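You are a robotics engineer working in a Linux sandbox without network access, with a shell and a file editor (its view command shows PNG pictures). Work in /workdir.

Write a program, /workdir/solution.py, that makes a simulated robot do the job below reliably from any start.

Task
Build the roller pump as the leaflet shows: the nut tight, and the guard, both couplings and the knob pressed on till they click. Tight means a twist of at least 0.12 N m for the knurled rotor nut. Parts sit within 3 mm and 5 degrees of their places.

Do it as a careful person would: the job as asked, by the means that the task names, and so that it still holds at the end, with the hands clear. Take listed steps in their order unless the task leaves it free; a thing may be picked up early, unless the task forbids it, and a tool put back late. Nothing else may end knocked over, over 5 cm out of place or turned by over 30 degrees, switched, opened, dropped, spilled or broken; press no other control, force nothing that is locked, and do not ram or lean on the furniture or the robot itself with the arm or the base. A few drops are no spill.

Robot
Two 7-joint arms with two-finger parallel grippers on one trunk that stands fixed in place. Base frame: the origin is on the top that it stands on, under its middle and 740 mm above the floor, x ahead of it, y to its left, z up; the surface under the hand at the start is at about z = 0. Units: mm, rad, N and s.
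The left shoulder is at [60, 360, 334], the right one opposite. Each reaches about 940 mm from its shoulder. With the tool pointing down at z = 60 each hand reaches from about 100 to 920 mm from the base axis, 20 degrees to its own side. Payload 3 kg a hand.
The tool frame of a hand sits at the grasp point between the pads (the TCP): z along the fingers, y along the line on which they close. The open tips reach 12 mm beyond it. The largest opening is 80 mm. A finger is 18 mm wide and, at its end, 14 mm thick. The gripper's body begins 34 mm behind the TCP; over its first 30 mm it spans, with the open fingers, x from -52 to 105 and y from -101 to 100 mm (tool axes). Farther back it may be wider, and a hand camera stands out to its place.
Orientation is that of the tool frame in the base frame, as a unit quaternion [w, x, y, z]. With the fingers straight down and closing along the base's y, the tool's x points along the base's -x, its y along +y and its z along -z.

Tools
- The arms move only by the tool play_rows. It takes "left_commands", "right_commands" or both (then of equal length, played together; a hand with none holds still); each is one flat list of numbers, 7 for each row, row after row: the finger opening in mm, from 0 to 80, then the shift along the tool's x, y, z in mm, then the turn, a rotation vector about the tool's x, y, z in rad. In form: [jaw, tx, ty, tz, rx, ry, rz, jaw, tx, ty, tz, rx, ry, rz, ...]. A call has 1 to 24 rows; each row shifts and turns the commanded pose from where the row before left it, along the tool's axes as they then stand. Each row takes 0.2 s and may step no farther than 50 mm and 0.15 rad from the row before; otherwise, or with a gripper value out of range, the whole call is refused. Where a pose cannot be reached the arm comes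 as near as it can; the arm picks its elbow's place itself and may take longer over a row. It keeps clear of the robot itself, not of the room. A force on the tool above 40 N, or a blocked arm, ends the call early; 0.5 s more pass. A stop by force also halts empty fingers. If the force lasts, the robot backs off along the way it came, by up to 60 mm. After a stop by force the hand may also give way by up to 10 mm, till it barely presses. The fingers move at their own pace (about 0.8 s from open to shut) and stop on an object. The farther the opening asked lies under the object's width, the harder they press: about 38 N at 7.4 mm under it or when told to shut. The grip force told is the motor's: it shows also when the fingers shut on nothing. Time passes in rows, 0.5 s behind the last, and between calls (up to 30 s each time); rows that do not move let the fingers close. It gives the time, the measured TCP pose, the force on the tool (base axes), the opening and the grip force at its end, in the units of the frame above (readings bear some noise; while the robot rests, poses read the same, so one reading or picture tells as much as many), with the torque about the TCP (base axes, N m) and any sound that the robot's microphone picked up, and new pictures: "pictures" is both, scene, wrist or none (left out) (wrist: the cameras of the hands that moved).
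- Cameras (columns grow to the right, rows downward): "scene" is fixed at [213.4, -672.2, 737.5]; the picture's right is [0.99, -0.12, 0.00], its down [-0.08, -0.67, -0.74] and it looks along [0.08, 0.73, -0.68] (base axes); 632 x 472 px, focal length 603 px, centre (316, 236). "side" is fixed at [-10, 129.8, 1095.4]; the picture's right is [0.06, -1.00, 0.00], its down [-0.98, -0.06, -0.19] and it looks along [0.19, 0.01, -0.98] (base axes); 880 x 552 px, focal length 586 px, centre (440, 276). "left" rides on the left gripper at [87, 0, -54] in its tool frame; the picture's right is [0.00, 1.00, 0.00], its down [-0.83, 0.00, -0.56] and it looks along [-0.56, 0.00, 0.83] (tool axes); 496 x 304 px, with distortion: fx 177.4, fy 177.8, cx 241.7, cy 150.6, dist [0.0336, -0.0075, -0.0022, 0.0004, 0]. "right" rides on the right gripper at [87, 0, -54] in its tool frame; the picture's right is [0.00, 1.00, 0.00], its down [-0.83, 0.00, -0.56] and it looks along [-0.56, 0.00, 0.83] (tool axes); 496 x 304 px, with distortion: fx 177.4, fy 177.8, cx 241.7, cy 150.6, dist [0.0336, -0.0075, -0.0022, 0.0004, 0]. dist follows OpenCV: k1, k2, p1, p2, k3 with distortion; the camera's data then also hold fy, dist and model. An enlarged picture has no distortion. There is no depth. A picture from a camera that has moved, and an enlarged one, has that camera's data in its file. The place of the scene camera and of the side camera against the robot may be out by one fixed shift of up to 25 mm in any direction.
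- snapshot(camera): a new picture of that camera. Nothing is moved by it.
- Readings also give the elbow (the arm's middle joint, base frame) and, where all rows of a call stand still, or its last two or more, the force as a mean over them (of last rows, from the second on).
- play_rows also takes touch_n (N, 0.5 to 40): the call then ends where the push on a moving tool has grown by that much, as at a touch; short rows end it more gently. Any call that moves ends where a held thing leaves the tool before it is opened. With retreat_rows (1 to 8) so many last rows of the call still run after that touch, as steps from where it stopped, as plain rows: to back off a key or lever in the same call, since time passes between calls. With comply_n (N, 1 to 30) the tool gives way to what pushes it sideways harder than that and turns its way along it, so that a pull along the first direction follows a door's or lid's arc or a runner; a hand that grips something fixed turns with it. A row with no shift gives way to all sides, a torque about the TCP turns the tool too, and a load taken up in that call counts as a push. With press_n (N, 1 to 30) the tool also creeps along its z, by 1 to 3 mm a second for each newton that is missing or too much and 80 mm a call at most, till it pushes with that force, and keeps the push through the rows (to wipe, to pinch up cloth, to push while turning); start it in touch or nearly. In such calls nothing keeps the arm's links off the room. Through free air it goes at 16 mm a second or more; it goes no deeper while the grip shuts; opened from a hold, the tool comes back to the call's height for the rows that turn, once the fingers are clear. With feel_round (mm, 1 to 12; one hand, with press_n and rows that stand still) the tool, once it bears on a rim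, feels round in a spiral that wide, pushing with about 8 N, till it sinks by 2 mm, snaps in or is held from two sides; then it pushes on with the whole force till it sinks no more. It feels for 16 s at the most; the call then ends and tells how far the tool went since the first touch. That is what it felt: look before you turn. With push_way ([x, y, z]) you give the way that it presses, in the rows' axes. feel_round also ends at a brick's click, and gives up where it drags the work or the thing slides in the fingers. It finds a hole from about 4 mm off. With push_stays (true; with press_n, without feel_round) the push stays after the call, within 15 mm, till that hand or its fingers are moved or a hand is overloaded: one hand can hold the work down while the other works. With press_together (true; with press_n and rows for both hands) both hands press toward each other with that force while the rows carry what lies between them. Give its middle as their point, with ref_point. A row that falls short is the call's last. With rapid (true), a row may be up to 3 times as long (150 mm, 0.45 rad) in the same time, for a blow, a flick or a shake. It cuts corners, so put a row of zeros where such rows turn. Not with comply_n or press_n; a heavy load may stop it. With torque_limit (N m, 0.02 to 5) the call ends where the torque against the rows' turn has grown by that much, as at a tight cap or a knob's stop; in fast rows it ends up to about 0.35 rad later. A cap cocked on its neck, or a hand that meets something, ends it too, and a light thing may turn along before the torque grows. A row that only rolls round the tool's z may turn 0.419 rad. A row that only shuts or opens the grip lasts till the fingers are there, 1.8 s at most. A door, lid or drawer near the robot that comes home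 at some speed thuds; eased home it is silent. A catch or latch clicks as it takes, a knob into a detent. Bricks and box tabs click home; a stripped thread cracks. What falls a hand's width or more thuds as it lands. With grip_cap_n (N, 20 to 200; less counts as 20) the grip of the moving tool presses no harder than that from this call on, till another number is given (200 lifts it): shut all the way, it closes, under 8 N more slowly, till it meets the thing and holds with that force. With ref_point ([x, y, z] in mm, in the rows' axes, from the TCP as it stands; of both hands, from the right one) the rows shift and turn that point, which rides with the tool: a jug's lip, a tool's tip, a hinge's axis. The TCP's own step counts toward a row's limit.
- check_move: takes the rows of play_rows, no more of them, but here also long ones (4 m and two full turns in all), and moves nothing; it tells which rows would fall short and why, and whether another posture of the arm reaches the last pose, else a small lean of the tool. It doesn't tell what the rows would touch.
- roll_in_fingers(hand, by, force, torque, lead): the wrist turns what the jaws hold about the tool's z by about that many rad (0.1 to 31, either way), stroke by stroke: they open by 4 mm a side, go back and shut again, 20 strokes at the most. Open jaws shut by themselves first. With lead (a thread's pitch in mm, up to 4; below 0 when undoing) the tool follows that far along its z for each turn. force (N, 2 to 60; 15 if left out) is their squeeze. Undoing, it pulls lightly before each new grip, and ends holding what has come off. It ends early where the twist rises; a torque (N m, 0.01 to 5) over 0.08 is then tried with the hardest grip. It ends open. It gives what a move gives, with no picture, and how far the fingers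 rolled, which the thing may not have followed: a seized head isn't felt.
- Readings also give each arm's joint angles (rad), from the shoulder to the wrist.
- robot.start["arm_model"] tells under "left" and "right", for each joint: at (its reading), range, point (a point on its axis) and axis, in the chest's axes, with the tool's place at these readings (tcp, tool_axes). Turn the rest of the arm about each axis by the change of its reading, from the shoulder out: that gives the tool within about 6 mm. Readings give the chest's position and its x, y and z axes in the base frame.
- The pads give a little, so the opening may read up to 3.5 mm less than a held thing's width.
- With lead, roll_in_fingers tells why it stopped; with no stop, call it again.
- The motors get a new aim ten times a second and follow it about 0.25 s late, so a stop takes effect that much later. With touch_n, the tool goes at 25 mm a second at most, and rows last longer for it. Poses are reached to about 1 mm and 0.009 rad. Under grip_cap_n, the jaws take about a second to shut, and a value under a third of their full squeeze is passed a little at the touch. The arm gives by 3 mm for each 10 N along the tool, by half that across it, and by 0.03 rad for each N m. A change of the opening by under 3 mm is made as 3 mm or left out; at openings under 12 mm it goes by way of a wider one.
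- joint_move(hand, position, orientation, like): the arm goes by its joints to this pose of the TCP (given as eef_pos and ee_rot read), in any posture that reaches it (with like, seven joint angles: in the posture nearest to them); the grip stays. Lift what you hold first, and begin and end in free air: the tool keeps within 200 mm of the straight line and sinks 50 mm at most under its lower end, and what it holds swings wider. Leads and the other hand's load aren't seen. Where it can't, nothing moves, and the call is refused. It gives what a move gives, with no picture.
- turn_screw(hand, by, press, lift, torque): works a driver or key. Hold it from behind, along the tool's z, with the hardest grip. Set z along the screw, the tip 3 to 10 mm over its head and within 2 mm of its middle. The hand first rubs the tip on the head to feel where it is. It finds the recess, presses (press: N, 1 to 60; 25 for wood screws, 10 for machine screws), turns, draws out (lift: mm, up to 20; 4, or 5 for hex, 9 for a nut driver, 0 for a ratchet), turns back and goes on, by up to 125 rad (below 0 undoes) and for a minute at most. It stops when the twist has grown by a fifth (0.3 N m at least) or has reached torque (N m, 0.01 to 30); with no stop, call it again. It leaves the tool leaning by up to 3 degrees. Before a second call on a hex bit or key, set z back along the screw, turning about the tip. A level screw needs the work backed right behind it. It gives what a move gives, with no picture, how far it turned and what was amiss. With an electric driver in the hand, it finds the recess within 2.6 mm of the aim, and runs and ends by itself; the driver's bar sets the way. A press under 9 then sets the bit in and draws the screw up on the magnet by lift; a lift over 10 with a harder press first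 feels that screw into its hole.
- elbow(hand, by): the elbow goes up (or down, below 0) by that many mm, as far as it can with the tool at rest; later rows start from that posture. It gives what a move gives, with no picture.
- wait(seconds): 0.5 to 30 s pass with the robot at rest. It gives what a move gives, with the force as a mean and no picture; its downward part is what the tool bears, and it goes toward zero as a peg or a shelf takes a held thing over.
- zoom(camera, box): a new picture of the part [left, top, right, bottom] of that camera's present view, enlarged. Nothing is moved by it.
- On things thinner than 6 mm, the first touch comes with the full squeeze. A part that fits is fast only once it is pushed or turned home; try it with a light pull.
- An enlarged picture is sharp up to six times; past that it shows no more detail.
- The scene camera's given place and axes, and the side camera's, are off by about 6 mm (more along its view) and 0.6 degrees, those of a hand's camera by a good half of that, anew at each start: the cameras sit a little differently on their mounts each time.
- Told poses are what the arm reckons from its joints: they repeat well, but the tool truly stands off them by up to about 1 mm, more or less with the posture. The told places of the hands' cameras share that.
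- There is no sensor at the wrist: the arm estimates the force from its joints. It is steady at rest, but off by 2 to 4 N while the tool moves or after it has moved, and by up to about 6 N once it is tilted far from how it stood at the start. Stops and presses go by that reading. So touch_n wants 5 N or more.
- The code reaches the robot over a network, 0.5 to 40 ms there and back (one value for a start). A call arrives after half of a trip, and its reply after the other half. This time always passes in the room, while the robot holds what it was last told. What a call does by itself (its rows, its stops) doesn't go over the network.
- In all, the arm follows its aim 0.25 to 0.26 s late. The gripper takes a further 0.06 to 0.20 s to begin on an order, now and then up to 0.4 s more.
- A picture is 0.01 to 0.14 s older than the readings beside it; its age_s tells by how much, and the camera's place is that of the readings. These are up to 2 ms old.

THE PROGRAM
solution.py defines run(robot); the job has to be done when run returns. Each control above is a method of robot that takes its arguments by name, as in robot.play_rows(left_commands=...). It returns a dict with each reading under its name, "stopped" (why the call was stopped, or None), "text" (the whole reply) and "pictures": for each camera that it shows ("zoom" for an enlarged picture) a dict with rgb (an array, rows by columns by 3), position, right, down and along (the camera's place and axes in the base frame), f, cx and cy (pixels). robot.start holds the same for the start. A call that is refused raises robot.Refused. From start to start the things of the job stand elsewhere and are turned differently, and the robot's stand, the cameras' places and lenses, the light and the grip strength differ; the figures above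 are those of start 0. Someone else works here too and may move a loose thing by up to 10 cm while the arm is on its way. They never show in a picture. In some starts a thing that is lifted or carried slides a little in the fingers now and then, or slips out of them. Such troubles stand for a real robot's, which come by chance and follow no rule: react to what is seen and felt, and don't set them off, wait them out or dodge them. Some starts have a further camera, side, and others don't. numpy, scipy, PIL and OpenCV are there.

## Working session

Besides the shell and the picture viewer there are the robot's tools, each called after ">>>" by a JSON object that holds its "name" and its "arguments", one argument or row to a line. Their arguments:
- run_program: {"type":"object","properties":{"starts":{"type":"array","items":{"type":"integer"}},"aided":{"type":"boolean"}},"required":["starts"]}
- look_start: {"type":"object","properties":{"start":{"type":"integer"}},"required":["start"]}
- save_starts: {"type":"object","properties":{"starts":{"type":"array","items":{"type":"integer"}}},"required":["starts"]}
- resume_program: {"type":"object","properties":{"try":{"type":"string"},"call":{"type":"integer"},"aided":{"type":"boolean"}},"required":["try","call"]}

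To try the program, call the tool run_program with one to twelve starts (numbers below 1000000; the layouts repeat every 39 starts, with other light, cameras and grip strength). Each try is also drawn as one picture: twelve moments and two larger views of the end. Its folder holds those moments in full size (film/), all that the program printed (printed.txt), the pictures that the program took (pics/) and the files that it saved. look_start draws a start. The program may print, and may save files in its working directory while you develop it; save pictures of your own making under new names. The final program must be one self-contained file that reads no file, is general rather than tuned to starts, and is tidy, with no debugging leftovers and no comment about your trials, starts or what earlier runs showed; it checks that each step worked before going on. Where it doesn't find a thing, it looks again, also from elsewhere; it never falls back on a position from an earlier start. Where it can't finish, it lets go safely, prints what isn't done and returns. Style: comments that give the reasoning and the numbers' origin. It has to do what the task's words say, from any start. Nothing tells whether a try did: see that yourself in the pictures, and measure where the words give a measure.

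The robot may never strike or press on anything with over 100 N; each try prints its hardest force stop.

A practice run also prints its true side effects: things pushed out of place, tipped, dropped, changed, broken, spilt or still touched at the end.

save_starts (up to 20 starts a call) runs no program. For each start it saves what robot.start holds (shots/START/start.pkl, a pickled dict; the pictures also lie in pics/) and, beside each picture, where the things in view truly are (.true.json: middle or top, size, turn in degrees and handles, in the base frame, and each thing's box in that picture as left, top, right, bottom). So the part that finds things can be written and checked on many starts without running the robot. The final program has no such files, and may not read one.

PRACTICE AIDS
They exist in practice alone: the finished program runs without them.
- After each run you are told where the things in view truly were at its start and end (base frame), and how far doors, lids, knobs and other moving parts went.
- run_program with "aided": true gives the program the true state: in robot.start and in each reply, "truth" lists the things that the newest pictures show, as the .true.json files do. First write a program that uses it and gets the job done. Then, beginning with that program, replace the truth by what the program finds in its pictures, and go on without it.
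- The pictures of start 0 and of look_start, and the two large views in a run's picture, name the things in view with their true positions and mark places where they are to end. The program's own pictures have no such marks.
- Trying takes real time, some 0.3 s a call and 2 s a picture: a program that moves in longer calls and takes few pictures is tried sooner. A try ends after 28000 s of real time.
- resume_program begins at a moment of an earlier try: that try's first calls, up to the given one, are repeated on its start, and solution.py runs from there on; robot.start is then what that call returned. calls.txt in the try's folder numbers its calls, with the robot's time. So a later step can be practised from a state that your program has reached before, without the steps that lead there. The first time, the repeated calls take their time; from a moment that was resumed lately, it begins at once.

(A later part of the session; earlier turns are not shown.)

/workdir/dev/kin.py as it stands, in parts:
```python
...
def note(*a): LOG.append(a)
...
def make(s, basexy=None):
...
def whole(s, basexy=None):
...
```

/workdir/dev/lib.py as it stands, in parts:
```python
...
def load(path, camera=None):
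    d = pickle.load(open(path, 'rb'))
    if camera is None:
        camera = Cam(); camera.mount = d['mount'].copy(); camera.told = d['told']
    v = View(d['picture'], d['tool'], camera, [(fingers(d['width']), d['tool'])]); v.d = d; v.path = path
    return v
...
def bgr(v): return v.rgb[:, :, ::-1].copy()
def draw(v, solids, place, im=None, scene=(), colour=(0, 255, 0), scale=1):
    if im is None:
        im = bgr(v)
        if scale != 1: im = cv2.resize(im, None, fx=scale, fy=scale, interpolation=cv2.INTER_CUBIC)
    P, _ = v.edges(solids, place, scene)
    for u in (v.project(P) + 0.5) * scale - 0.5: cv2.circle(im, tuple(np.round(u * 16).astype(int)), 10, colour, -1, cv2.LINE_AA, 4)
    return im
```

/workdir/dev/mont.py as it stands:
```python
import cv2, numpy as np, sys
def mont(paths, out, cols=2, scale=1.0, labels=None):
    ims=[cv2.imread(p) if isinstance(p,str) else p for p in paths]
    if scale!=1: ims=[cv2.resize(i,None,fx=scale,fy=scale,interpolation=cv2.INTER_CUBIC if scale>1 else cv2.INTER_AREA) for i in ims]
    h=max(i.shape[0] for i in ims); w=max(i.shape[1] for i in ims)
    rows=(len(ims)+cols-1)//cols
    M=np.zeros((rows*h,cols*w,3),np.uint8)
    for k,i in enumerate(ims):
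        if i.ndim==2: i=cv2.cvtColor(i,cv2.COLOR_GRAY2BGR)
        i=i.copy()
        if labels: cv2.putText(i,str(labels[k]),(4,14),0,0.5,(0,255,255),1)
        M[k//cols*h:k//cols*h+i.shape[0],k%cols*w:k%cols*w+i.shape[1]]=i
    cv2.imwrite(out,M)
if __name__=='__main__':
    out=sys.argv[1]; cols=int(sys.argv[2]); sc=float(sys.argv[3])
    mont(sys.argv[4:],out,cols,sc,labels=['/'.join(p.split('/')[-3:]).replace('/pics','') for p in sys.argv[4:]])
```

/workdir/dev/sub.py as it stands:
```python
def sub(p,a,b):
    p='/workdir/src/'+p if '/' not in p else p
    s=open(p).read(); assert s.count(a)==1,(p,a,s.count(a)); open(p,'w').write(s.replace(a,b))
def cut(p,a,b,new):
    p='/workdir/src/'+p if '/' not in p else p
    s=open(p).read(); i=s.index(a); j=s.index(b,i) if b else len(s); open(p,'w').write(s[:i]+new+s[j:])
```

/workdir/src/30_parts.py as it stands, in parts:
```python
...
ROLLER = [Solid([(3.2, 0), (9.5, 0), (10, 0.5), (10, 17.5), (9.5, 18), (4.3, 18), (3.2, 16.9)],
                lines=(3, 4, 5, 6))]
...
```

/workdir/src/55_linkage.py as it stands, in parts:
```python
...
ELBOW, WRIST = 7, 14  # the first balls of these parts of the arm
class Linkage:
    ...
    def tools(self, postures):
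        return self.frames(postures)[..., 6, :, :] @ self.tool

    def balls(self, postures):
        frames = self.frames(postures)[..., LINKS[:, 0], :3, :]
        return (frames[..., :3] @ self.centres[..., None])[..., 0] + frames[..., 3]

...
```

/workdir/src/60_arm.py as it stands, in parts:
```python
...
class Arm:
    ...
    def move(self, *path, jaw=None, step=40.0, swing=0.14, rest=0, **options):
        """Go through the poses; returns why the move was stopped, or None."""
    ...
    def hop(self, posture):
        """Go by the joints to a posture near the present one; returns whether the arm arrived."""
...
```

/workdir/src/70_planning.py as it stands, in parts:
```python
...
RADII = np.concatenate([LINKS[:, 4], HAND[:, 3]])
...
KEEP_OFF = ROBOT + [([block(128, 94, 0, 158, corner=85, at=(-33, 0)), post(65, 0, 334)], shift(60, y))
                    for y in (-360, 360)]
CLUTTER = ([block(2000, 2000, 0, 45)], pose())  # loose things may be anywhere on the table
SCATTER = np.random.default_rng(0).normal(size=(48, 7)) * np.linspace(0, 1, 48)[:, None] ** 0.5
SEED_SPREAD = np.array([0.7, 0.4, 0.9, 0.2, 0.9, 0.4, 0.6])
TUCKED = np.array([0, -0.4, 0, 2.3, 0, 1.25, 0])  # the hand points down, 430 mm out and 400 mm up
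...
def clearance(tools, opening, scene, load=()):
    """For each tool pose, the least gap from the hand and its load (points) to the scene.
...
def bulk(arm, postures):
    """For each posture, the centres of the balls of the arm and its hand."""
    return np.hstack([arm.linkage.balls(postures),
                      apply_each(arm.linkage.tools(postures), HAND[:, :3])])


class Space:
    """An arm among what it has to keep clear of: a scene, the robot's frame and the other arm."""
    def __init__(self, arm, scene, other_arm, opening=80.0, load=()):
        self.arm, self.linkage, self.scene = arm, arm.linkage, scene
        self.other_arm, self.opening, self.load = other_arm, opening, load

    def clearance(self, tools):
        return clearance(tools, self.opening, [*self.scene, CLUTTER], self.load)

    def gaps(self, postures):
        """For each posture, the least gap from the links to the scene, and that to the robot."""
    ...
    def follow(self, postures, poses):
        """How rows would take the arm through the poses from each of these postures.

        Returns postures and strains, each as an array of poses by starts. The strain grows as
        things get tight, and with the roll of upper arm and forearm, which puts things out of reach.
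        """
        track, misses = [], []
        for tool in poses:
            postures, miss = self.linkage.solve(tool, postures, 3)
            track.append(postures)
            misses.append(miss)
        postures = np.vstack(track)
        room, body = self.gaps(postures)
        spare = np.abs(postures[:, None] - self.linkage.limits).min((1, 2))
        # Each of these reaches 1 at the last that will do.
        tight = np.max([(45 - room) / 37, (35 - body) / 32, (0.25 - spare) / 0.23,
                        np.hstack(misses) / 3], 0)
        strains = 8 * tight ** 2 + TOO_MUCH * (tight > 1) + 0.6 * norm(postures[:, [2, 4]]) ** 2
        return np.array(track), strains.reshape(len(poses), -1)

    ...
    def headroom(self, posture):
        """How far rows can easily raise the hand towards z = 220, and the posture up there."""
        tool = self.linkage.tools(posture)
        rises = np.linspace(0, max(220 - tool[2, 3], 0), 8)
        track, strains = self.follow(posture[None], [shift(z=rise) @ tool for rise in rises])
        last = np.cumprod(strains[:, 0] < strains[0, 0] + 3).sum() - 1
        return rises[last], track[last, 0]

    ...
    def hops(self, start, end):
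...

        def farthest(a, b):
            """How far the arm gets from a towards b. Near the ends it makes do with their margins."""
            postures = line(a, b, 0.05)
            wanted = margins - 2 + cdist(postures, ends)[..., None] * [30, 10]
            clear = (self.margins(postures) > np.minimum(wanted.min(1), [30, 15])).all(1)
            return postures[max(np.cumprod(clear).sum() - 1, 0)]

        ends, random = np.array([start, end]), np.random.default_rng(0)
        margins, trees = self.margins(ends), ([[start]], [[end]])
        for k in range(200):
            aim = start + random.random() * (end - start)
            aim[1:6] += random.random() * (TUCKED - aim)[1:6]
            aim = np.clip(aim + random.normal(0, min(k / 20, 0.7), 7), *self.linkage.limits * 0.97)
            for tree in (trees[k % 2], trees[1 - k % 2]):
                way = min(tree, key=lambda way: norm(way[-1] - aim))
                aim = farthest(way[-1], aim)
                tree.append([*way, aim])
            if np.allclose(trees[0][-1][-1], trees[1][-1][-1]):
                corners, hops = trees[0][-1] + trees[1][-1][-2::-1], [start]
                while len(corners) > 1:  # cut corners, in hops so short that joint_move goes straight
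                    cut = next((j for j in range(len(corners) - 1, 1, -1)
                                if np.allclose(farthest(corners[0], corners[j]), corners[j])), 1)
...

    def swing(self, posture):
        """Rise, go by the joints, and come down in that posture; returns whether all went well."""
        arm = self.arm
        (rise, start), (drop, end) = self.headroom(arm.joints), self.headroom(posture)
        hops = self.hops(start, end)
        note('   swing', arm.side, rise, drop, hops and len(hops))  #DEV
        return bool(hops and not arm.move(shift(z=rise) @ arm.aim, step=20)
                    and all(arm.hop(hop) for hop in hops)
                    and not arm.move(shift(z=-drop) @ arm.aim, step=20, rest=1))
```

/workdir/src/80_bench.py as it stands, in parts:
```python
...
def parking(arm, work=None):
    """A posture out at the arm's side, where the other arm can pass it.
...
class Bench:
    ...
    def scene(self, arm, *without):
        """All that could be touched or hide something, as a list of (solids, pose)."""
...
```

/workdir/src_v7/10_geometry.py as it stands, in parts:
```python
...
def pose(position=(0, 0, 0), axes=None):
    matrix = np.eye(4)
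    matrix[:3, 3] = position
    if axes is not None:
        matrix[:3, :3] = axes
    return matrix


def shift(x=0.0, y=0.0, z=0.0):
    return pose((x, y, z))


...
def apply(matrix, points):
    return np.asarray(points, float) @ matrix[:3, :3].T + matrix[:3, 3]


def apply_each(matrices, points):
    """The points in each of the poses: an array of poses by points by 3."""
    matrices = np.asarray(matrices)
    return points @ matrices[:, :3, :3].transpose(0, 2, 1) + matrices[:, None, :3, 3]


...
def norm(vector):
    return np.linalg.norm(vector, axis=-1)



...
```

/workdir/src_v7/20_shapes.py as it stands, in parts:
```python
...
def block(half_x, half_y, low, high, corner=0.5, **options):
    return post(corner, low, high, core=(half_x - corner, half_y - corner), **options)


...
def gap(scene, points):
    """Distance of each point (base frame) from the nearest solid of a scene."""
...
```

```bash
cd /workdir && awk '$1>=319 && $1<=375' runs/043_start8/trace.txt | grep -v " r " | cut -c1-200 | sed 's/F \[[^]]*\] w [0-9. ]*//' | head -50
```

```text
319 play l 6 [ 50.49   0.   -32.42] [-10.2, 218.2, 140.3] q [ 1.93 -0.05  0.13  2.82 -0.02  1.37 -0.02] 
322 play l 2 [ 19.11   0.   -12.27] [-10.1, 218.7, 163.0] q [ 1.93 -0.13  0.14  2.82 -0.01  1.45 -0.03] 
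323 join l 1 [0 0 0] [-10.4, 218.2, 100.2] q [ 1.9   0.11  0.15  2.8  -0.04  1.24  0.01] 
324 play l 2 [-16.78  -0.    10.78] [-10.3, 218.2, 80.4] q [ 2.01  0.18  0.05  2.79 -0.04  1.17  0.  ] 
326 play l 6 [ 50.49   0.   -32.42] [-9.8, 218.4, 140.5] q [ 1.99 -0.05  0.07  2.82 -0.02  1.37 -0.01] 
327 play l 6 [ 50.49   0.   -32.42] [-10.1, 218.1, 200.0] q [ 1.98 -0.25  0.09  2.8  -0.01  1.58 -0.03] 
328 play l 1 [ 16.75   0.   -10.76] [-10.1, 218.4, 220.4] q [ 1.98 -0.3   0.09  2.79 -0.01  1.66 -0.04] 
330 play l 1 [0. 0. 0.] [-10.1, 218.4, 220.4] q [ 1.98 -0.3   0.09  2.79 -0.01  1.66 -0.04] 
331 join l 1 [0 0 0] [19.8, 141.7, 352.8] q [ 1.97 -0.64  0.28  2.68 -0.46  1.8   0.25] 
332 join l 1 [0 0 0] [26.9, 154.9, 555.2] q [ 1.98 -0.98  0.46  2.58 -0.91  1.95  0.55] 
333 join l 1 [0 0 0] [20.7, 327.9, 729.8] q [ 0.57  0.9   2.64  2.51  1.98  2.98 -1.06] 
361 play l 1 [0. 0. 0.] [20.7, 327.8, 729.8] q [ 0.57  0.9   2.64  2.51  1.97  2.97 -1.06] 
362 join l 1 [0 0 0] [-148.7, 407.6, 712.8] q [ 0.61  0.56  2.42  2.2   1.48  2.57 -0.93] 
363 join l 1 [0 0 0] [-330.4, 383.8, 579.3] q [ 0.52  0.15  2.26  1.88  1.02  2.26 -0.82] 
364 join l 1 [0 0 0] [-443.4, 213.6, 463.2] q [ 0.49 -0.23  2.07  1.56  0.56  1.9  -0.72] 
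365 join l 1 [0 0 0] [-503.6, 34.0, 510.8] q [ 0.45 -0.62  1.88  1.24  0.11  1.54 -0.61] 
366 join l 1 [0 0 0] [-623.4, 46.9, 646.0] q [ 0.03 -0.64  2.78  0.87 -1.27  1.45 -0.29] 
367 play l 6 [11.79 58.68 -4.24] [-622.2, 46.5, 691.9] q [-0.04 -0.83  2.75  0.46 -1.17  1.49 -0.51] left hand out of reach, approached as far as the arm can: row 5 (ro
368 play l 1 [0. 0. 0.] [-622.3, 46.6, 692.0] q [-0.04 -0.83  2.75  0.46 -1.17  1.49 -0.51] 
369 join l 1 [0 0 0] [-488.7, 70.4, 956.1] q [ 0.15 -0.56  2.15  0.53 -0.99  1.14 -0.62] 
370 join l 1 [0 0 0] [-218.8, 58.6, 1149.0] q [ 0.37 -0.34  1.36  0.59 -0.61  0.76 -0.75] 
371 join l 1 [0 0 0] [112.8, 5.0, 1195.2] q [ 0.53 -0.06  0.79  0.67 -0.42  0.4  -0.85] 
372 join l 1 [0 0 0] [138.7, 1.4, 1191.6] q [ 0.5  -0.06  0.74  0.7  -0.39  0.36 -0.84] stopped (left hand): the force on the tool passed its limit at 40 N (the readings a
373 play l 6 [-19.65  46.15  32.92] [138.7, 1.5, 1194.5] q [ 0.55  0.01  0.83  0.6  -0.54  0.42 -0.82] left hand out of reach, approached as far as the arm can: row 1 
374 play l 1 [0. 0. 0.] [138.7, 1.4, 1194.4] q [ 0.55  0.01  0.83  0.6  -0.54  0.42 -0.82] 
375 join l 1 [0 0 0] [195.1, -79.8, 1137.4] q [ 0.56  0.06  0.82  0.7  -0.53  0.5  -0.57] stopped (left hand): the force on the tool passed its limit at 40 N (the readings a
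```

```bash
cd /workdir && export OMP_NUM_THREADS=1 && cat > /tmp/t12.py <<'E'
__name__='x'
exec(open('/workdir/dev/kin.py').read())
job=make(8)
for run in ('041_start8','041_start23','043_start8'):
    L=open(f'/workdir/runs/{run}/log.txt').read().split('\n'); T=[l for l in open(f'/workdir/runs/{run}/trace.txt') if ' join ' in l]
    print(run,len(T),'hops; off>0.3:',sum(1 for l in L if 'hop off' in l and np.abs(np.array(l.split('[')[-1].rstrip(']').split(),float)).max()>0.3),'refused',sum('hop refused' in l for l in L))
    seen=[]
    for l in L:
        if 'hop refused' in l:
            side=l.split()[4]; q=np.array(l.split('[')[3].split(']')[0].split(),float); arm=job.arms[side=='right']
            if any(norm(q-s)<0.3 for s in seen): continue
            seen.append(q); other=job.arms[side!='right']
            sp=Space(arm,[],bulk(other,parking(other)[None])[0]); T_=arm.linkage.tools(q)
            tip=apply(T_,[(0,y,0) for y in (-45,0,45)]); own=(cdist(tip,bulk(arm,q[None])[0,:ELBOW])-RADII[:ELBOW]).min()-14
            print('  refused',side,q,T_[:3,3].round(),'body %.0f'%sp.gaps(q[None])[1][0],'tips own %.0f frame %.0f'%(own,gap(KEEP_OFF,tip).min()-14),l.split(']')[-1][:40])
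    print([l.split('off')[1] for l in L if 'hop off' in l and np.abs(np.array(l.split('[')[-1].rstrip(']').split(),float)).max()>0.5])
print(job.arms[0].linkage.limits, job.arms[1].linkage.limits)
E
python3 /tmp/t12.py | cut -c1-400
```

```text
041_start8 224 hops; off>0.3: 0 refused 8
  refused left [ 0.38  0.24  1.    2.25 -0.69  0.7  -1.66] [ 192. -183.  218.] body -2 tips own 411 frame 86  it found no way there; nothing moved
  refused right [-1.33 -0.57  1.67  2.9  -1.07  2.68 -2.24] [ 226. -389.  479.] body 3 tips own 101 frame 147  it found no way there; nothing moved
  refused right [ 0.91  0.29  0.7   2.28 -0.69  0.28  0.6 ] [  7. 234. 203.] body -15 tips own 494 frame 41  it found no way there; nothing moved
  refused right [ 1.54  0.31  0.14  2.22 -1.55  0.42 -1.12] [ -4. 229. 160.] body -11 tips own 507 frame 5  it found no way there; nothing moved
  refused right [ 1.29  0.18  0.31  2.25 -0.89  0.46  0.36] [ 49. 232. 222.] body -7 tips own 503 frame 38  it found no way there; nothing moved
  refused left [ 2.68  0.46 -1.24  2.9   0.82  1.36 -0.29] [ 41. 227.  81.] body 6 tips own 113 frame -6  it found no way there; nothing moved
  refused right [ 0.82  0.27  0.66  2.26 -1.43  0.31 -1.71] [ 82. 232. 205.] body -11 tips own 486 frame 34  it found no way there; nothing moved
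[]
041_start23 269 hops; off>0.3: 1 refused 28
  refused left [ 1.56  0.45 -1.71  2.95  0.27  1.55 -0.82] [127. 395. 158.] body 2 tips own 13 frame -15  it found no way there; nothing moved
  refused right [ 0.13  1.22 -1.73  2.8   0.47  1.87 -1.  ] [   5. -492.  219.] body 2 tips own 31 frame 57  it found no way there; nothing moved
  refused right [-0.22  0.81 -1.36  2.76  0.5   1.8  -0.7 ] [  42. -469.  157.] body 14 tips own 48 frame -13  it found no way there; nothing moved
  refused right [-0.1   1.21 -1.72  2.86  0.69  1.84 -0.85] [  -8. -485.  181.] body -7 tips own 58 frame 13  it found no way there; nothing moved
  refused right [ 0.78  0.89 -1.98  2.79  0.28  1.91 -0.9 ] [  90. -487.  254.] body 17 tips own 19 frame 51  it found no way there; nothing moved
  refused right [ 0.67  1.04 -1.81  2.74  0.33  1.96 -1.05] [  95. -495.  250.] body 18 tips own 26 frame 59  it found no way there; nothing moved
  refused left [ 1.23  0.64  0.14  1.63 -0.11  0.88 -0.94] [ 212. -312.  150.] body -40 tips own 563 frame 32  it found no way there; nothing moved
  refused right [-1.86 -0.4  -0.03  2.3  -0.01  1.25  0.02] [ -76. -767.  403.] body 219 tips own 363 frame 357  it found no way there; nothing moved
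  refused left [ 1.26  0.62  0.11  1.66 -0.08  0.87 -1.48] [ 206. -307.  150.] body -43 tips own 555 frame 44  it found no way there; nothing moved
  refused left [ 1.26  0.62  0.11  1.66 -0.08  0.87 -2.  ] [ 206. -307.  150.] body -43 tips own 559 frame 26  it found no way there; nothing moved
  refused left [ 1.27  0.44  0.02  1.68 -0.01  1.02  0.4 ] [ 247. -281.  248.] body -43 tips own 555 frame 81  it found no way there; nothing moved
  refused left [ 1.35  0.61 -0.    1.66 -0.    0.87 -0.48] [ 210. -307.  155.] body -39 tips own 575 frame 12  it found no way there; nothing moved
  refused left [ 1.35  0.61 -0.    1.66 -0.    0.87  0.83] [ 210. -307.  155.] body -39 tips own 565 frame 19  it found no way there; nothing moved
  refused left [ 1.35  0.59 -0.    1.66 -0.    0.9  -2.57] [ 209. -305.  166.] body -39 tips own 568 frame 11  it found no way there; nothing moved
[' [ 0.31  0.28  0.33 -0.36  2.42 -0.47 -2.55]']
043_start8 209 hops; off>0.3: 6 refused 1
  refused left [1.83 0.14 0.2  2.85 0.33 2.23 0.05] [-28. 344. 296.] body -13 tips own -16 frame -30  it found no way there; nothing moved
[' [-1.42  2.21  2.    0.03  3.34  0.87 -1.9 ]', ' [-0.38  0.32  1.04 -0.06 -0.86  0.27  0.19]', ' [-0.33 -0.26  0.71 -0.04 -0.19  0.32  0.11]', ' [ 0.03 -0.15  0.   -0.19 -0.04 -0.19  0.59]', ' [ 1.4   0.57  0.34 -0.05 -1.7   0.32  0.94]']
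[[-2.86 -1.73 -2.86  0.1  -2.86 -0.58 -3.65]
 [ 2.86  1.73  2.86  3.04  2.86  3.12  2.08]] [[-2.86 -1.73 -2.86  0.1  -2.86 -0.58 -3.65]
 [ 2.86  1.73  2.86  3.04  2.86  3.12  2.08]]
```

```bash
cd /workdir && export OMP_NUM_THREADS=1 && python3 - <<'E'
exec(open('dev/sub.py').read())
sub('70_planning.py','''SCATTER = np.random.default_rng(0).normal(size=(48, 7))''','''# An arm stays under the mast's head, and close to the table's rear edge.
BOUNDS = ([block(2000, 2000, 900, 2000), block(500, 2000, 0, 900, at=(-980, 0))], pose())
CHANCE = np.random.default_rng(0)
SCATTER = CHANCE.normal(size=(48, 7))''')
sub('70_planning.py','arm, arm.linkage, scene\n','arm, arm.linkage, [*scene, BOUNDS]\n')
sub('70_planning.py','''        room, body = self.gaps(postures)
        return np.column_stack([np.minimum(room, self.clearance(self.linkage.tools(postures))), body])
''','''        (room, body), tools = self.gaps(postures), self.linkage.tools(postures)
        tips = apply_each(tools, np.outer((-1, 0, 1), (0, self.opening / 2, 0)))
        own = norm(tips[:, :, None] - self.linkage.balls(postures)[:, None, :ELBOW]) - RADII[:ELBOW]
        fingers = np.minimum(own.min(2) - 40, gap(KEEP_OFF, tips) - 10).min(1)
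        return np.column_stack([np.minimum(room, self.clearance(tools)), np.minimum(body, fingers)])
''')
sub('70_planning.py','''        ends, random = np.array([start, end]), np.random.default_rng(0)
        margins, trees = self.margins(ends), ([[start]], [[end]])
        for k in range(200):
            aim = start + random.random() * (end - start)
            aim[1:6] += random.random() * (TUCKED - aim)[1:6]
            aim = np.clip(aim + random.normal(0, min(k / 20, 0.7), 7), *self.linkage.limits * 0.97)
''','''        ends = np.array([start, end])
        margins, trees = self.margins(ends), ([[start]], [[end]])
        for k in range(200):
            aim = start + CHANCE.random() * (end - start)
            aim[1:6] += CHANCE.random() * (TUCKED - aim)[1:6]
            aim = np.clip(aim + CHANCE.normal(0, min(k / 20, 0.7), 7), *self.linkage.limits * 0.97)
            aim[1] = max(aim[1], -1)  # leaning farther back, joint_move may flip the shoulder over
''')
cut('70_planning.py','    def swing(self',None,'''    def swing(self, posture):
        """Rise, go by the joints, and come down in that posture; returns whether all went well."""
        arm = self.arm
        drop, end = self.headroom(posture)
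        for _ in range(3):  # where the robot refuses one way, it may well take another
            rise, start = self.headroom(arm.joints)
            hops = self.hops(start, end)
            note('   swing', arm.side, rise, drop, hops and len(hops))  #DEV
            if not hops or arm.move(shift(z=rise) @ arm.aim, step=20):
                return False
            if all(arm.hop(hop) for hop in hops):
                return not arm.move(shift(z=-drop) @ arm.aim, step=20, rest=1)
            if arm.reply["stopped"]:
                break
        return False

''')
E
python3 dev/build.py dev && time timeout 570 python3 dev/kin.py 23 4 19 20 0 15 16
```

```text
23 35s sw20: rol c7+5; gua(210,-314)>(400,-480) r t0.85; out c14+0; out(248,-149)>(370,183) l t-0.25R; inl c7+6; NOSWING inl; MISHAP no carry; inl(455,146)>(429,193) l t0.55; inl c11+4
4 26s sw12: rol c10+4; rol(146,272)>(420,370) l t1.00; out(122,-20)>(220,-203) l t-0.25R; inl(456,-23)>(463,192) l t0.00R
19 28s sw19: rol(26,207)>(410,460) l t0.85; pla(192,282)>(420,-350) r t0.85; inl(405,88)>(389,171) l t0.00R; inl c7+7; SHORT 69.42213058676455; SHORT 80.13858796967139; SHORT 82.87458446047413
20 45s sw20: rol(348,477)>(400,-50) l t0.30; pla c16+4; pla(191,371)>(380,-60) r t-0.45R; nut(425,413)>(400,-50) l t0.00; gua c6+7; NOSWING kno; inl c9+8; inl(191,248)>(347,-68) r t0.00R
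0 33s sw20: rol c8+5; rol(91,52)>(390,-110) r t-0.25; pla(193,341)>(420,340) l t1.00; out(307,-73)>(398,-100) l t-0.25; inl(142,175)>(375,-128) r t0.00; inl c7+8
15 33s sw22: pla(152,240)>(370,130) r t0.85; out c12+8; out(108,-0)>(360,137) l t0.10R; inl(235,-198)>(360,163) l t0.00R; inl c10+3; NOSWING inl; MISHAP no carry; inl(360,148)>(403,110) r t-0.00; inl c8+7
16 23s sw21: rol c5+6; rol(106,38)>(420,-330) r t0.30; out c5+7; out(167,-288)>(224,-190) l t-0.45; inl c13+2; inl(189,-55)>(214,-201) l t-0.45R
real	1m53.547s
user	3m39.964s
sys	0m2.516s
```

```bash
cd /workdir && export OMP_NUM_THREADS=1 && cat > /tmp/t13.py <<'E'
import sys
__name__='x'
exec(open('/workdir/dev/kin.py').read())
_h=Space.hops; BAD=[]
def hops(s,a,b):
    r=_h(s,a,b)
    if r is None:
        print(s.arm.side,'start',a,s.linkage.tools(a)[:3,3].round(),'end',b,s.linkage.tools(b)[:3,3].round(),s.margins(np.array([a,b])).round().tolist(),len(s.load))
        BAD.append((s.arm.side,s.scene[:-1],s.other_arm,s.opening,s.load,a,b))
    return r
Space.hops=hops
for n in sys.argv[1:]: whole(int(n))
import copyreg
pickle.dump([(sd,[([ (x.profile,x.at,x.core) for x in so],p) for so,p in sc],o,op,l,a,b) for sd,sc,o,op,l,a,b in BAD],open('/tmp/bad.pkl','wb'))
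E
python3 /tmp/t13.py 23 20 15
```

```text
(no output)
```

```bash
cd /workdir && export OMP_NUM_THREADS=1 && python3 - <<'E'
exec(open('dev/sub.py').read())
sub('70_planning.py','for k in range(200):','for k in range(500):')
E
python3 dev/build.py dev && timeout 300 python3 dev/mock.py 0 | tail -1
```

```text
mock ok 15
```

>>> {"name": "run_program", "arguments": {
  "starts": [16,25]
}}

```text
start 16: the program ran to its end; ended at 3379 s after 1682 calls; force stops 0; side effects: none; picture: runs/046_start16/film.png
truly, at the start (base frame, mm): pump rotor middle [264.0, 394.0, 16.0], turned 133.0 degrees; nylon roller middle [106.0, 38.0, 9.0], turned -85.0 degrees; nylon roller middle [325.0, 90.0, 9.0], turned 162.0 degrees; nylon roller middle [192.0, 215.0, 9.0], turned -86.0 degrees; nylon roller middle [350.0, 161.0, 9.0], turned 156.0 degrees; rotor plate middle [453.0, 324.0, 4.0], turned -96.0 degrees; hose cassette middle [396.0, -148.0, 25.0], turned -91.0 degrees; knurled rotor nut middle [388.0, 237.0, 7.0], turned -168.0 degrees; rotor guard middle [272.0, -163.0, 12.0], turned -10.0 degrees; inlet coupling middle [191.0, -56.0, 9.0], turned -29.0 degrees; outlet coupling middle [169.0, -287.0, 9.0], turned 28.0 degrees; speed knob middle [302.0, -56.0, 9.0], turned -109.0 degrees; pump leaflet middle [569.0, 50.0, 133.0], turned -90.0 degrees; thumb nut middle [310.0, 555.0, 9.0], turned 90.0 degrees; reading knob middle [385.0, 640.0, 9.0], turned 90.0 degrees; thumb nut middle [310.0, 620.0, 9.0], turned 90.0 degrees
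truly, at the end (base frame, mm): pump rotor middle [225.0, 72.0, 64.0], turned 0.0 degrees; nylon roller middle [242.0, 55.0, 65.0], turned 33.0 degrees; nylon roller middle [241.0, 89.0, 83.0], turned -135.0 degrees; nylon roller middle [428.0, -339.0, 10.0], turned -25.0 degrees; nylon roller middle [241.0, 89.0, 65.0], turned -45.0 degrees; rotor plate middle [453.0, 324.0, 4.0], turned -96.0 degrees; hose cassette middle [396.0, -148.0, 25.0], turned -91.0 degrees; knurled rotor nut middle [388.0, 237.0, 7.0], turned -168.0 degrees; rotor guard middle [272.0, -163.0, 12.0], turned -10.0 degrees; inlet coupling middle [191.0, -56.0, 9.0], turned -29.0 degrees; outlet coupling middle [169.0, -287.0, 9.0], turned 28.0 degrees; speed knob middle [302.0, -56.0, 9.0], turned -109.0 degrees; filtered sample flask middle [240.0, -705.0, 9.0], turned -95.0 degrees; main board middle [225.0, 675.0, 25.0], turned -90.0 degrees; meter chassis middle [225.0, 850.0, 32.0], turned -90.0 degrees; pond sample flask middle [140.0, -705.0, 9.0], turned -86.0 degrees
Trying again: the roller is not on its seat.
The roller is not home yet.
The roller is not home yet.
Trying again: the roller would not go home.
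Trying again: the roller did not go on.
Trying again: the roller did not go on.
Trying again: the roller did not go on.
Trying again: the roller did not go on.
Trying again: the roller did not go on.
Trying again: the roller did not go on.
Trying again: the roller did not go on.
Trying again: the roller did not go on.
Trying again: the roller did not go on.
Trying again: the roller did not go on.
Trying again: the roller did not go on.
Trying again: the roller did not go on.
Trying again: the roller did not go on.
Trying again: the roller did not go on.
Trying again: the roller did not go on.
Trying again: the roller did not go on.
Trying again: the roller did not go on.
Trying again: the roller did not go on.
Trying again: the roller did not go on.
Trying again: the roller slipped out of the fingers.
Stopped, since the roller could not be fitted. Not fitted: roller, roller, roller, plate, nut, cassette, guard, knob, outlet coupling, inlet coupling.

start 25: the program ran to its end; ended at 2458 s after 1473 calls; force stops 0; side effects: none; picture: runs/046_start25/film.png
truly, at the start (base frame, mm): pump rotor middle [155.0, -88.0, 16.0], turned 6.0 degrees; nylon roller middle [391.0, -466.0, 9.0], turned -97.0 degrees; nylon roller middle [377.0, -97.0, 9.0], turned -128.0 degrees; nylon roller middle [266.0, 34.0, 9.0], turned 173.0 degrees; nylon roller middle [298.0, -46.0, 9.0], turned 137.0 degrees; rotor plate middle [213.0, 122.0, 4.0], turned 124.0 degrees; hose cassette middle [416.0, -252.0, 25.0], turned -5.0 degrees; knurled rotor nut middle [434.0, -65.0, 7.0], turned 79.0 degrees; rotor guard middle [219.0, -437.0, 12.0], turned -168.0 degrees; inlet coupling middle [431.0, -163.0, 9.0], turned 51.0 degrees; speed knob middle [345.0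, -468.0, 9.0], turned -53.0 degrees; pump leaflet middle [609.0, -223.0, 133.0], turned -94.0 degrees; thumb nut middle [360.0, 255.0, 9.0], turned 90.0 degrees
truly, at the end (base frame, mm): pump rotor middle [275.0, -228.0, 64.0], turned 6.0 degrees; nylon roller middle [257.0, -213.0, 65.0], turned 71.0 degrees; nylon roller middle [260.0, -246.0, 65.0], turned -105.0 degrees; nylon roller middle [293.0, -243.0, 65.0], turned 72.0 degrees; nylon roller middle [290.0, -210.0, 65.0], turned 131.0 degrees; rotor plate middle [276.0, -229.0, 78.0], turned 96.0 degrees; hose cassette middle [276.0, -241.0, 71.0], turned -90.0 degrees; knurled rotor nut middle [275.0, -228.0, 90.0], turned 49.0 degrees; rotor guard middle [276.0, -228.0, 93.0], turned -47.0 degrees; inlet coupling middle [431.0, -163.0, 9.0], turned 51.0 degrees; speed knob middle [230.0, 40.0, 9.0], turned 48.0 degrees
The roller is not home yet.
Trying again: the knob is not where it was seen.
Stopped, since the knob could not be fitted. Not fitted: knob, outlet coupling, inlet coupling.
```

```bash
cd /workdir && grep -n "" runs/046_start16/log.txt | cut -c1-210 | grep -v "swing\|hop off" | sed -n '/roller/,$p' | head -75
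```

```text
47:[201s v38] roller
48:[202s v38]   plan none 12
49:[202s v38]   plan none 0
50:[203s v38]   plan right 5.77 9.87 [106.01  37.24   9.  ] [ 420.   -330.      1.57] 20 0.30 0.30
52:[211s v38]    go right [119.71  33.57  95.11] 4.03 rows
53:[214s v39]   hover [0.69 2.06 0.  ] 0.64
54:[217s v40]   down [-0.61 -0.19  1.62] [0.39, 0.84] [-0.13 -0.2  -0.64]
55:[218s v40]   gripped 19.00 [ 0.6   0.51  0.65  2.67 -0.09  0.09  1.55]
56:[219s v40]    go right [ 421.3  -328.7    77.46] 0.07 rows
57:[235s v40] roller
59:[242s v40]    go left [410. 230. 420.] 0.02 rows
61:[254s v45]    go right [ 410. -230.  420.] 0.02 rows
62:[275s v50] loose kno303,-56:1.00 nut388,237:1.00 pla452,324:0.99 rol350,161:0.91 rol192,214:0.89 rol325,90:0.86 gua271,-160:0.85 cas395,-131:0.83 rol418,-325:0.81 kno228,150L:0.56 rol420,-141L:0.55 out168,-2
63:[275s v50]   plan right 2.99 3.58 [ 418.19 -325.21    9.  ] [242.38  55.96  57.07] 20 0.00 0.00
64:[281s v50]    go right [ 418.19 -325.21   95.  ] 0.60 rows
65:[284s v51]   hover [-0.22 -1.85  0.  ] 0.66
66:[287s v52]   down [ 0.54 -0.32  0.27] [0.27, 0.51] [ 0.44 -0.04 -0.2 ]
67:[288s v52]   gripped 19.00 [-0.16  0.35  0.1   2.75 -0.64  0.06 -0.73]
68:[290s v52]    go right [242.64  55.7  114.7 ] 0.00 rows
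69:[296s v53]   measure 43.90 held [0.09 0.12 0.12] -0.06 0.53 host [-0.11  0.29  0.05] 0.52 0.80
70:[298s v54]   measure 30.10 held [ 0.02  0.06 -0.01] -0.06 0.57 host [-0.28  0.62  0.09] -0.13 0.71
71:[301s v54]   passed 24.70 [ 0.34 -0.07 19.84] [ 1.7 -1.7  1.2]
72:[310s v54]   pressed [ 0.64 -0.15 -0.46] [ 1.4 -0.2  1.3]
73:[315s v55]   check [ 0.14 -0.19  0.48] 0.77 True
74:[315s v55] roller
75:[315s v55]   plan right 3.14 3.14 [349.88 161.     9.  ] [241.54  90.99  57.22] 20 0.00 0.00
76:[316s v55]    go right [349.88 161.    95.  ] 0.00 rows
77:[318s v56]   hover [0.07 1.31 0.  ] 0.56
78:[321s v57]   down [ 0.23 -0.56  0.77] [0.36, 0.75] [-0.17  0.51  0.5 ]
79:[322s v57]   gripped 19.00 [ 0.6   0.76  0.44  1.96 -0.59  0.55  0.14]
80:[324s v57]    go right [241.09  90.52 113.75] 0.00 rows
81:[329s v58]   measure 43.90 held [ 0.03  0.14 -0.02] 0.02 0.67 host [ 1.23 -1.09 -0.05] 0.78 0.60
82:[331s v59]   measure 30.90 held [ 0.04  0.08 -0.02] -0.00 0.65 host [-0.22 -0.58  0.08] 0.82 0.62
83:[335s v59]   passed 24.70 [ 0.22  0.16 19.56] [3.3 0.3 0.2]
84:[343s v59]   pressed [ 0.93 -0.92  0.25] [ 2.8 -1.4  1. ]
85:[345s v60]   check [ 0.4  -0.08 -0.34] 0.23 True
86:[346s v60]    go right [247.22  96.7  169.73] 0.00 rows
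88:[347s v61]    go right [220.03 141.69 154.96] 2.06 rows
89:[351s v62]    go right [233.51  90.88 169.73] 0.17 rows
90:[354s v63]   check again 0.26
91:[354s v63]   MISHAP the roller is not on its seat
92:[355s v63] roller
94:[362s v63]    go left [410. 230. 420.] 0.02 rows
96:[372s v68]    go right [ 410. -230.  420.] 0.02 rows
97:[391s v73] loose kno303,-56:1.00 pla452,324:0.98 nut388,237:0.96 rol325,90:0.89 rol192,214:0.87 cas396,-131:0.84 gua273,-164:0.77 kno228,150L:0.63 nut230,577:0.56 out168,-285L:0.55 rol417,-144L:0.54 rol384,6
98:[392s v73]   plan right 4.23 4.23 [325.33  90.15   9.  ] [241.54  90.99  57.22] 20 0.00 0.00
99:[402s v73]    go right [325.33  90.15  95.  ] 0.00 rows
100:[408s v74]   hover [-0.08  0.01  0.  ] 0.64
101:[413s v75]   down [0.67 0.27 1.08] [0.78, 0.55] [ 0.34  0.06 -0.3 ]
102:[413s v75]   gripped 19.20 [ 0.23  0.76  0.72  2.19 -1.    0.57 -1.69]
103:[415s v75]    go right [241.17  90.6  114.04] 0.00 rows
104:[417s v76]   measure 42.90 held [0.04 0.16 0.  ] -0.02 0.68 host [ 0.3  -0.13 -0.01] -0.16 0.14
105:[419s v77]   measure 30.80 held [ 0.05  0.09 -0.03] -0.04 0.69 host [ 0.12 -0.01 -0.01] 0.16 0.13
106:[423s v77]   passed 24.70 [-0.16  0.17 20.21] [ 3.4 -1.2 -0.1]
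107:[425s v77]     #282 play_rows [241.3, 90.9, 89.7] stop 4 (right hand): touch
108:[434s v77]   pressed [ 0.77  0.54 18.21] [ 3.  -2.   3.5]
109:[438s v78]   check [ 0.18 -0.17 19.14] 0.60 True
110:[438s v78]    go right [241.96  90.84 126.33] 0.00 rows
111:[444s v78]     #295 play_rows [241.8, 90.9, 90.8] stop 3 (right hand): touch
112:[453s v78]   pressed [ 0.38  0.32 18.3 ] [ 1.8 -1.3  4.6]
113:[457s v79]   check [ 0.18 -0.16 18.94] 0.60 True
114:[457s v79]    go right [241.96  90.84 126.14] 0.00 rows
115:[462s v79]     #308 play_rows [242.4, 91.3, 91.1] stop 3 (right hand): touch
116:[472s v79]   pressed [ 1.07  0.29 18.6 ] [ 1.4 -2.4  3.2]
117:[476s v80]   check [ 0.21 -0.43 19.67] 0.68 True
118:[476s v80]   MISHAP the roller would not go home
119:[477s v80] roller
121:[490s v80]    go left [410. 230. 420.] 0.02 rows
123:[499s v85]    go right [ 410. -230.  420.] 0.02 rows
124:[519s v90] loose kno303,-56:1.00 pla452,324:0.99 nut388,237:0.98 rol192,214:0.89 gua271,-160:0.85 cas395,-131:0.84 nut385,643U:0.55 out168,-285L:0.54 rol230,574:0.50 inl189,-53L:0.48 nut8,-67L:0.42 kno222,5
125:[519s v90]   plan right 6.04 6.83 [192.14 214.31   9.  ] [241.54  90.99  57.22] 20 0.00 0.00
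127:[531s v90]    go right [192.14 214.31  95.  ] 0.79 rows
128:[534s v91]   hover [0.9  1.72 0.  ] 0.71
129:[537s v92]   down [ 0.03 -0.68  1.06] [0.83, 0.72] [ 0.63  0.34 -0.3 ]
130:[538s v92]   gripped 19.20 [ 0.61  0.88  0.72  1.95 -0.93  0.69  0.35]
```

```bash
cd /workdir && grep -n "" runs/046_start25/log.txt | cut -c1-230 | grep -v "swing \|hop off" | sed -n '/\] knob/,$p' | head -42; grep -n loose runs/046_start25/log.txt | head -1 | cut -c1-400
```

```text
232:[1071s v113] knob
233:[1071s v113]   plan none 0
234:[1071s v113]   plan none 0
235:[1079s v113]   plan right 4.00 4.90 [ 345.78 -468.94    8.75] [380.   -40.    -0.06] 26 0.30 0.30
237:[1088s v113]    go right [ 358.07 -461.85   95.11] 0.85 rows
238:[1090s v114]   hover [-0.41  0.94  0.  ] 0.78
239:[1090s v114]   flipped 0.43
240:[1094s v115]   down [ 0.13  0.13 -0.54] [0.82, 0.69] [ 0.08 -0.51 -0.26]
241:[1095s v115]   gripped 25.00 [-0.68  0.29  0.26  2.77 -0.87  0.41 -0.09]
242:[1097s v115]    go right [380.   -39.51  77.58] 0.05 rows
243:[1112s v115] knob
245:[1117s v115]    go left [410. 230. 420.] 0.02 rows
247:[1125s v120]    go right [ 410. -230.  420.] 0.02 rows
248:[1135s v125] loose kno384,-36:1.00 out132,-470L:0.58 kno383,479L:0.58 kno280,279L:0.49 inl431,-163L:0.46 kno257,459:0.40
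249:[1139s v125]   plan none 72
250:[1139s v125]   plan none 0
251:[1148s v125]   plan right 1.53 1.53 [384.22 -35.97   8.75] [360.    40.    -0.06] 26 0.00 0.00
252:[1156s v125]    go right [384.22 -35.97  95.  ] 0.00 rows
253:[1160s v126]   hover [-4.01 -4.8   0.  ] 0.85
254:[1160s v126]   flipped 0.60
255:[1163s v127]   down [-0.09  0.2  -0.26] [0.83, 0.81] [-0.17  0.32  0.  ]
256:[1164s v127]   gripped 25.20 [ 0.11  0.55  0.52  2.44 -0.89  0.34 -0.14]
257:[1166s v127]    go right [360.    40.07  75.2 ] 0.00 rows
258:[1176s v127] knob
260:[1181s v127]    go left [410. 230. 420.] 0.02 rows
262:[1189s v132]    go right [ 410. -230.  420.] 0.02 rows
263:[1198s v137] loose kno359,38:0.97 kno361,323:0.55 out132,-470L:0.54 kno280,279L:0.53 kno6,-66U:0.51 kno278,294L:0.47 inl431,-163L:0.47 kno256,461L:0.46 kno295,461L:0.43 kno269,358:0.42
264:[1201s v137]   plan none 72
265:[1201s v137]   plan none 0
266:[1212s v137]   plan right 1.53 1.53 [359.32  38.49   8.75] [280.    20.    -0.06] 26 0.00 0.00
267:[1226s v137]    go right [359.32  38.49  95.  ] 0.00 rows
268:[1231s v138]   hover [0.44 1.36 0.  ] 0.89
269:[1231s v138]   flipped 0.57
270:[1235s v139]   down [-0.15  0.22 -0.34] [0.86, 0.78] [-0.32  0.59  0.3 ]
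271:[1236s v139]   gripped 25.20 [ 0.19  0.66  0.62  2.28 -0.92  0.47 -0.27]
272:[1238s v139]    go right [280.3   18.89  75.08] 0.00 rows
273:[1249s v139] knob
275:[1258s v139]    go left [410. 230. 420.] 0.02 rows
277:[1268s v144]    go right [ 410. -230.  420.] 0.02 rows
278:[1277s v149] loose kno284,22:1.00 out132,-470L:0.54 kno360,327U:0.53 kno281,281:0.52 kno7,-65U:0.51 inl431,-163L:0.47 kno258,460L:0.45 kno269,358:0.44 kno295,461L:0.43
279:[1281s v149]   plan none 72
280:[1281s v149]   plan none 0
27:[103s v22] loose kno346,-469:1.00 gua219,-438:1.00 pla213,121:0.99 nut439,-60:0.99 cas404,-251:0.90 rol298,-47:0.86 rol392,-467:0.85 rol377,-98:0.83 rol266,33:0.82 rot156,-89:0.79 nut287,484:0.64 rol382,646L:0.61 rol435,341:0.60 rol280,281L:0.57 rol265,395L:0.54 kno363,323:0.53 out132,-470L:0.53 inl432,-163L:0.52 kno382,630L:0.52 rol273,295L:0.50 nut400,626:0.48 nut9,62L:0.44
```

```bash
cd /workdir && cat > /tmp/t14.py <<'E'
exec(open('/workdir/dev/lib.py').read())
ims=[]
for n in (55,60,61,62,63,57):
    v=load(f'/workdir/runs/046_start16/v{n:03d}.pkl'); ims.append(cv2.resize(draw(v,ROLLER,v.d['place']),None,fx=0.6,fy=0.6,interpolation=cv2.INTER_AREA) if 0 else cv2.resize(bgr(v),(600,368),interpolation=cv2.INTER_AREA))
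cv2.imwrite('view/m.png',np.vstack([np.hstack(ims[k:k+2]) for k in (0,2,4)]))
print(v.rgb.shape)
E
python3 /tmp/t14.py
```

```text
(305, 496, 3)
```

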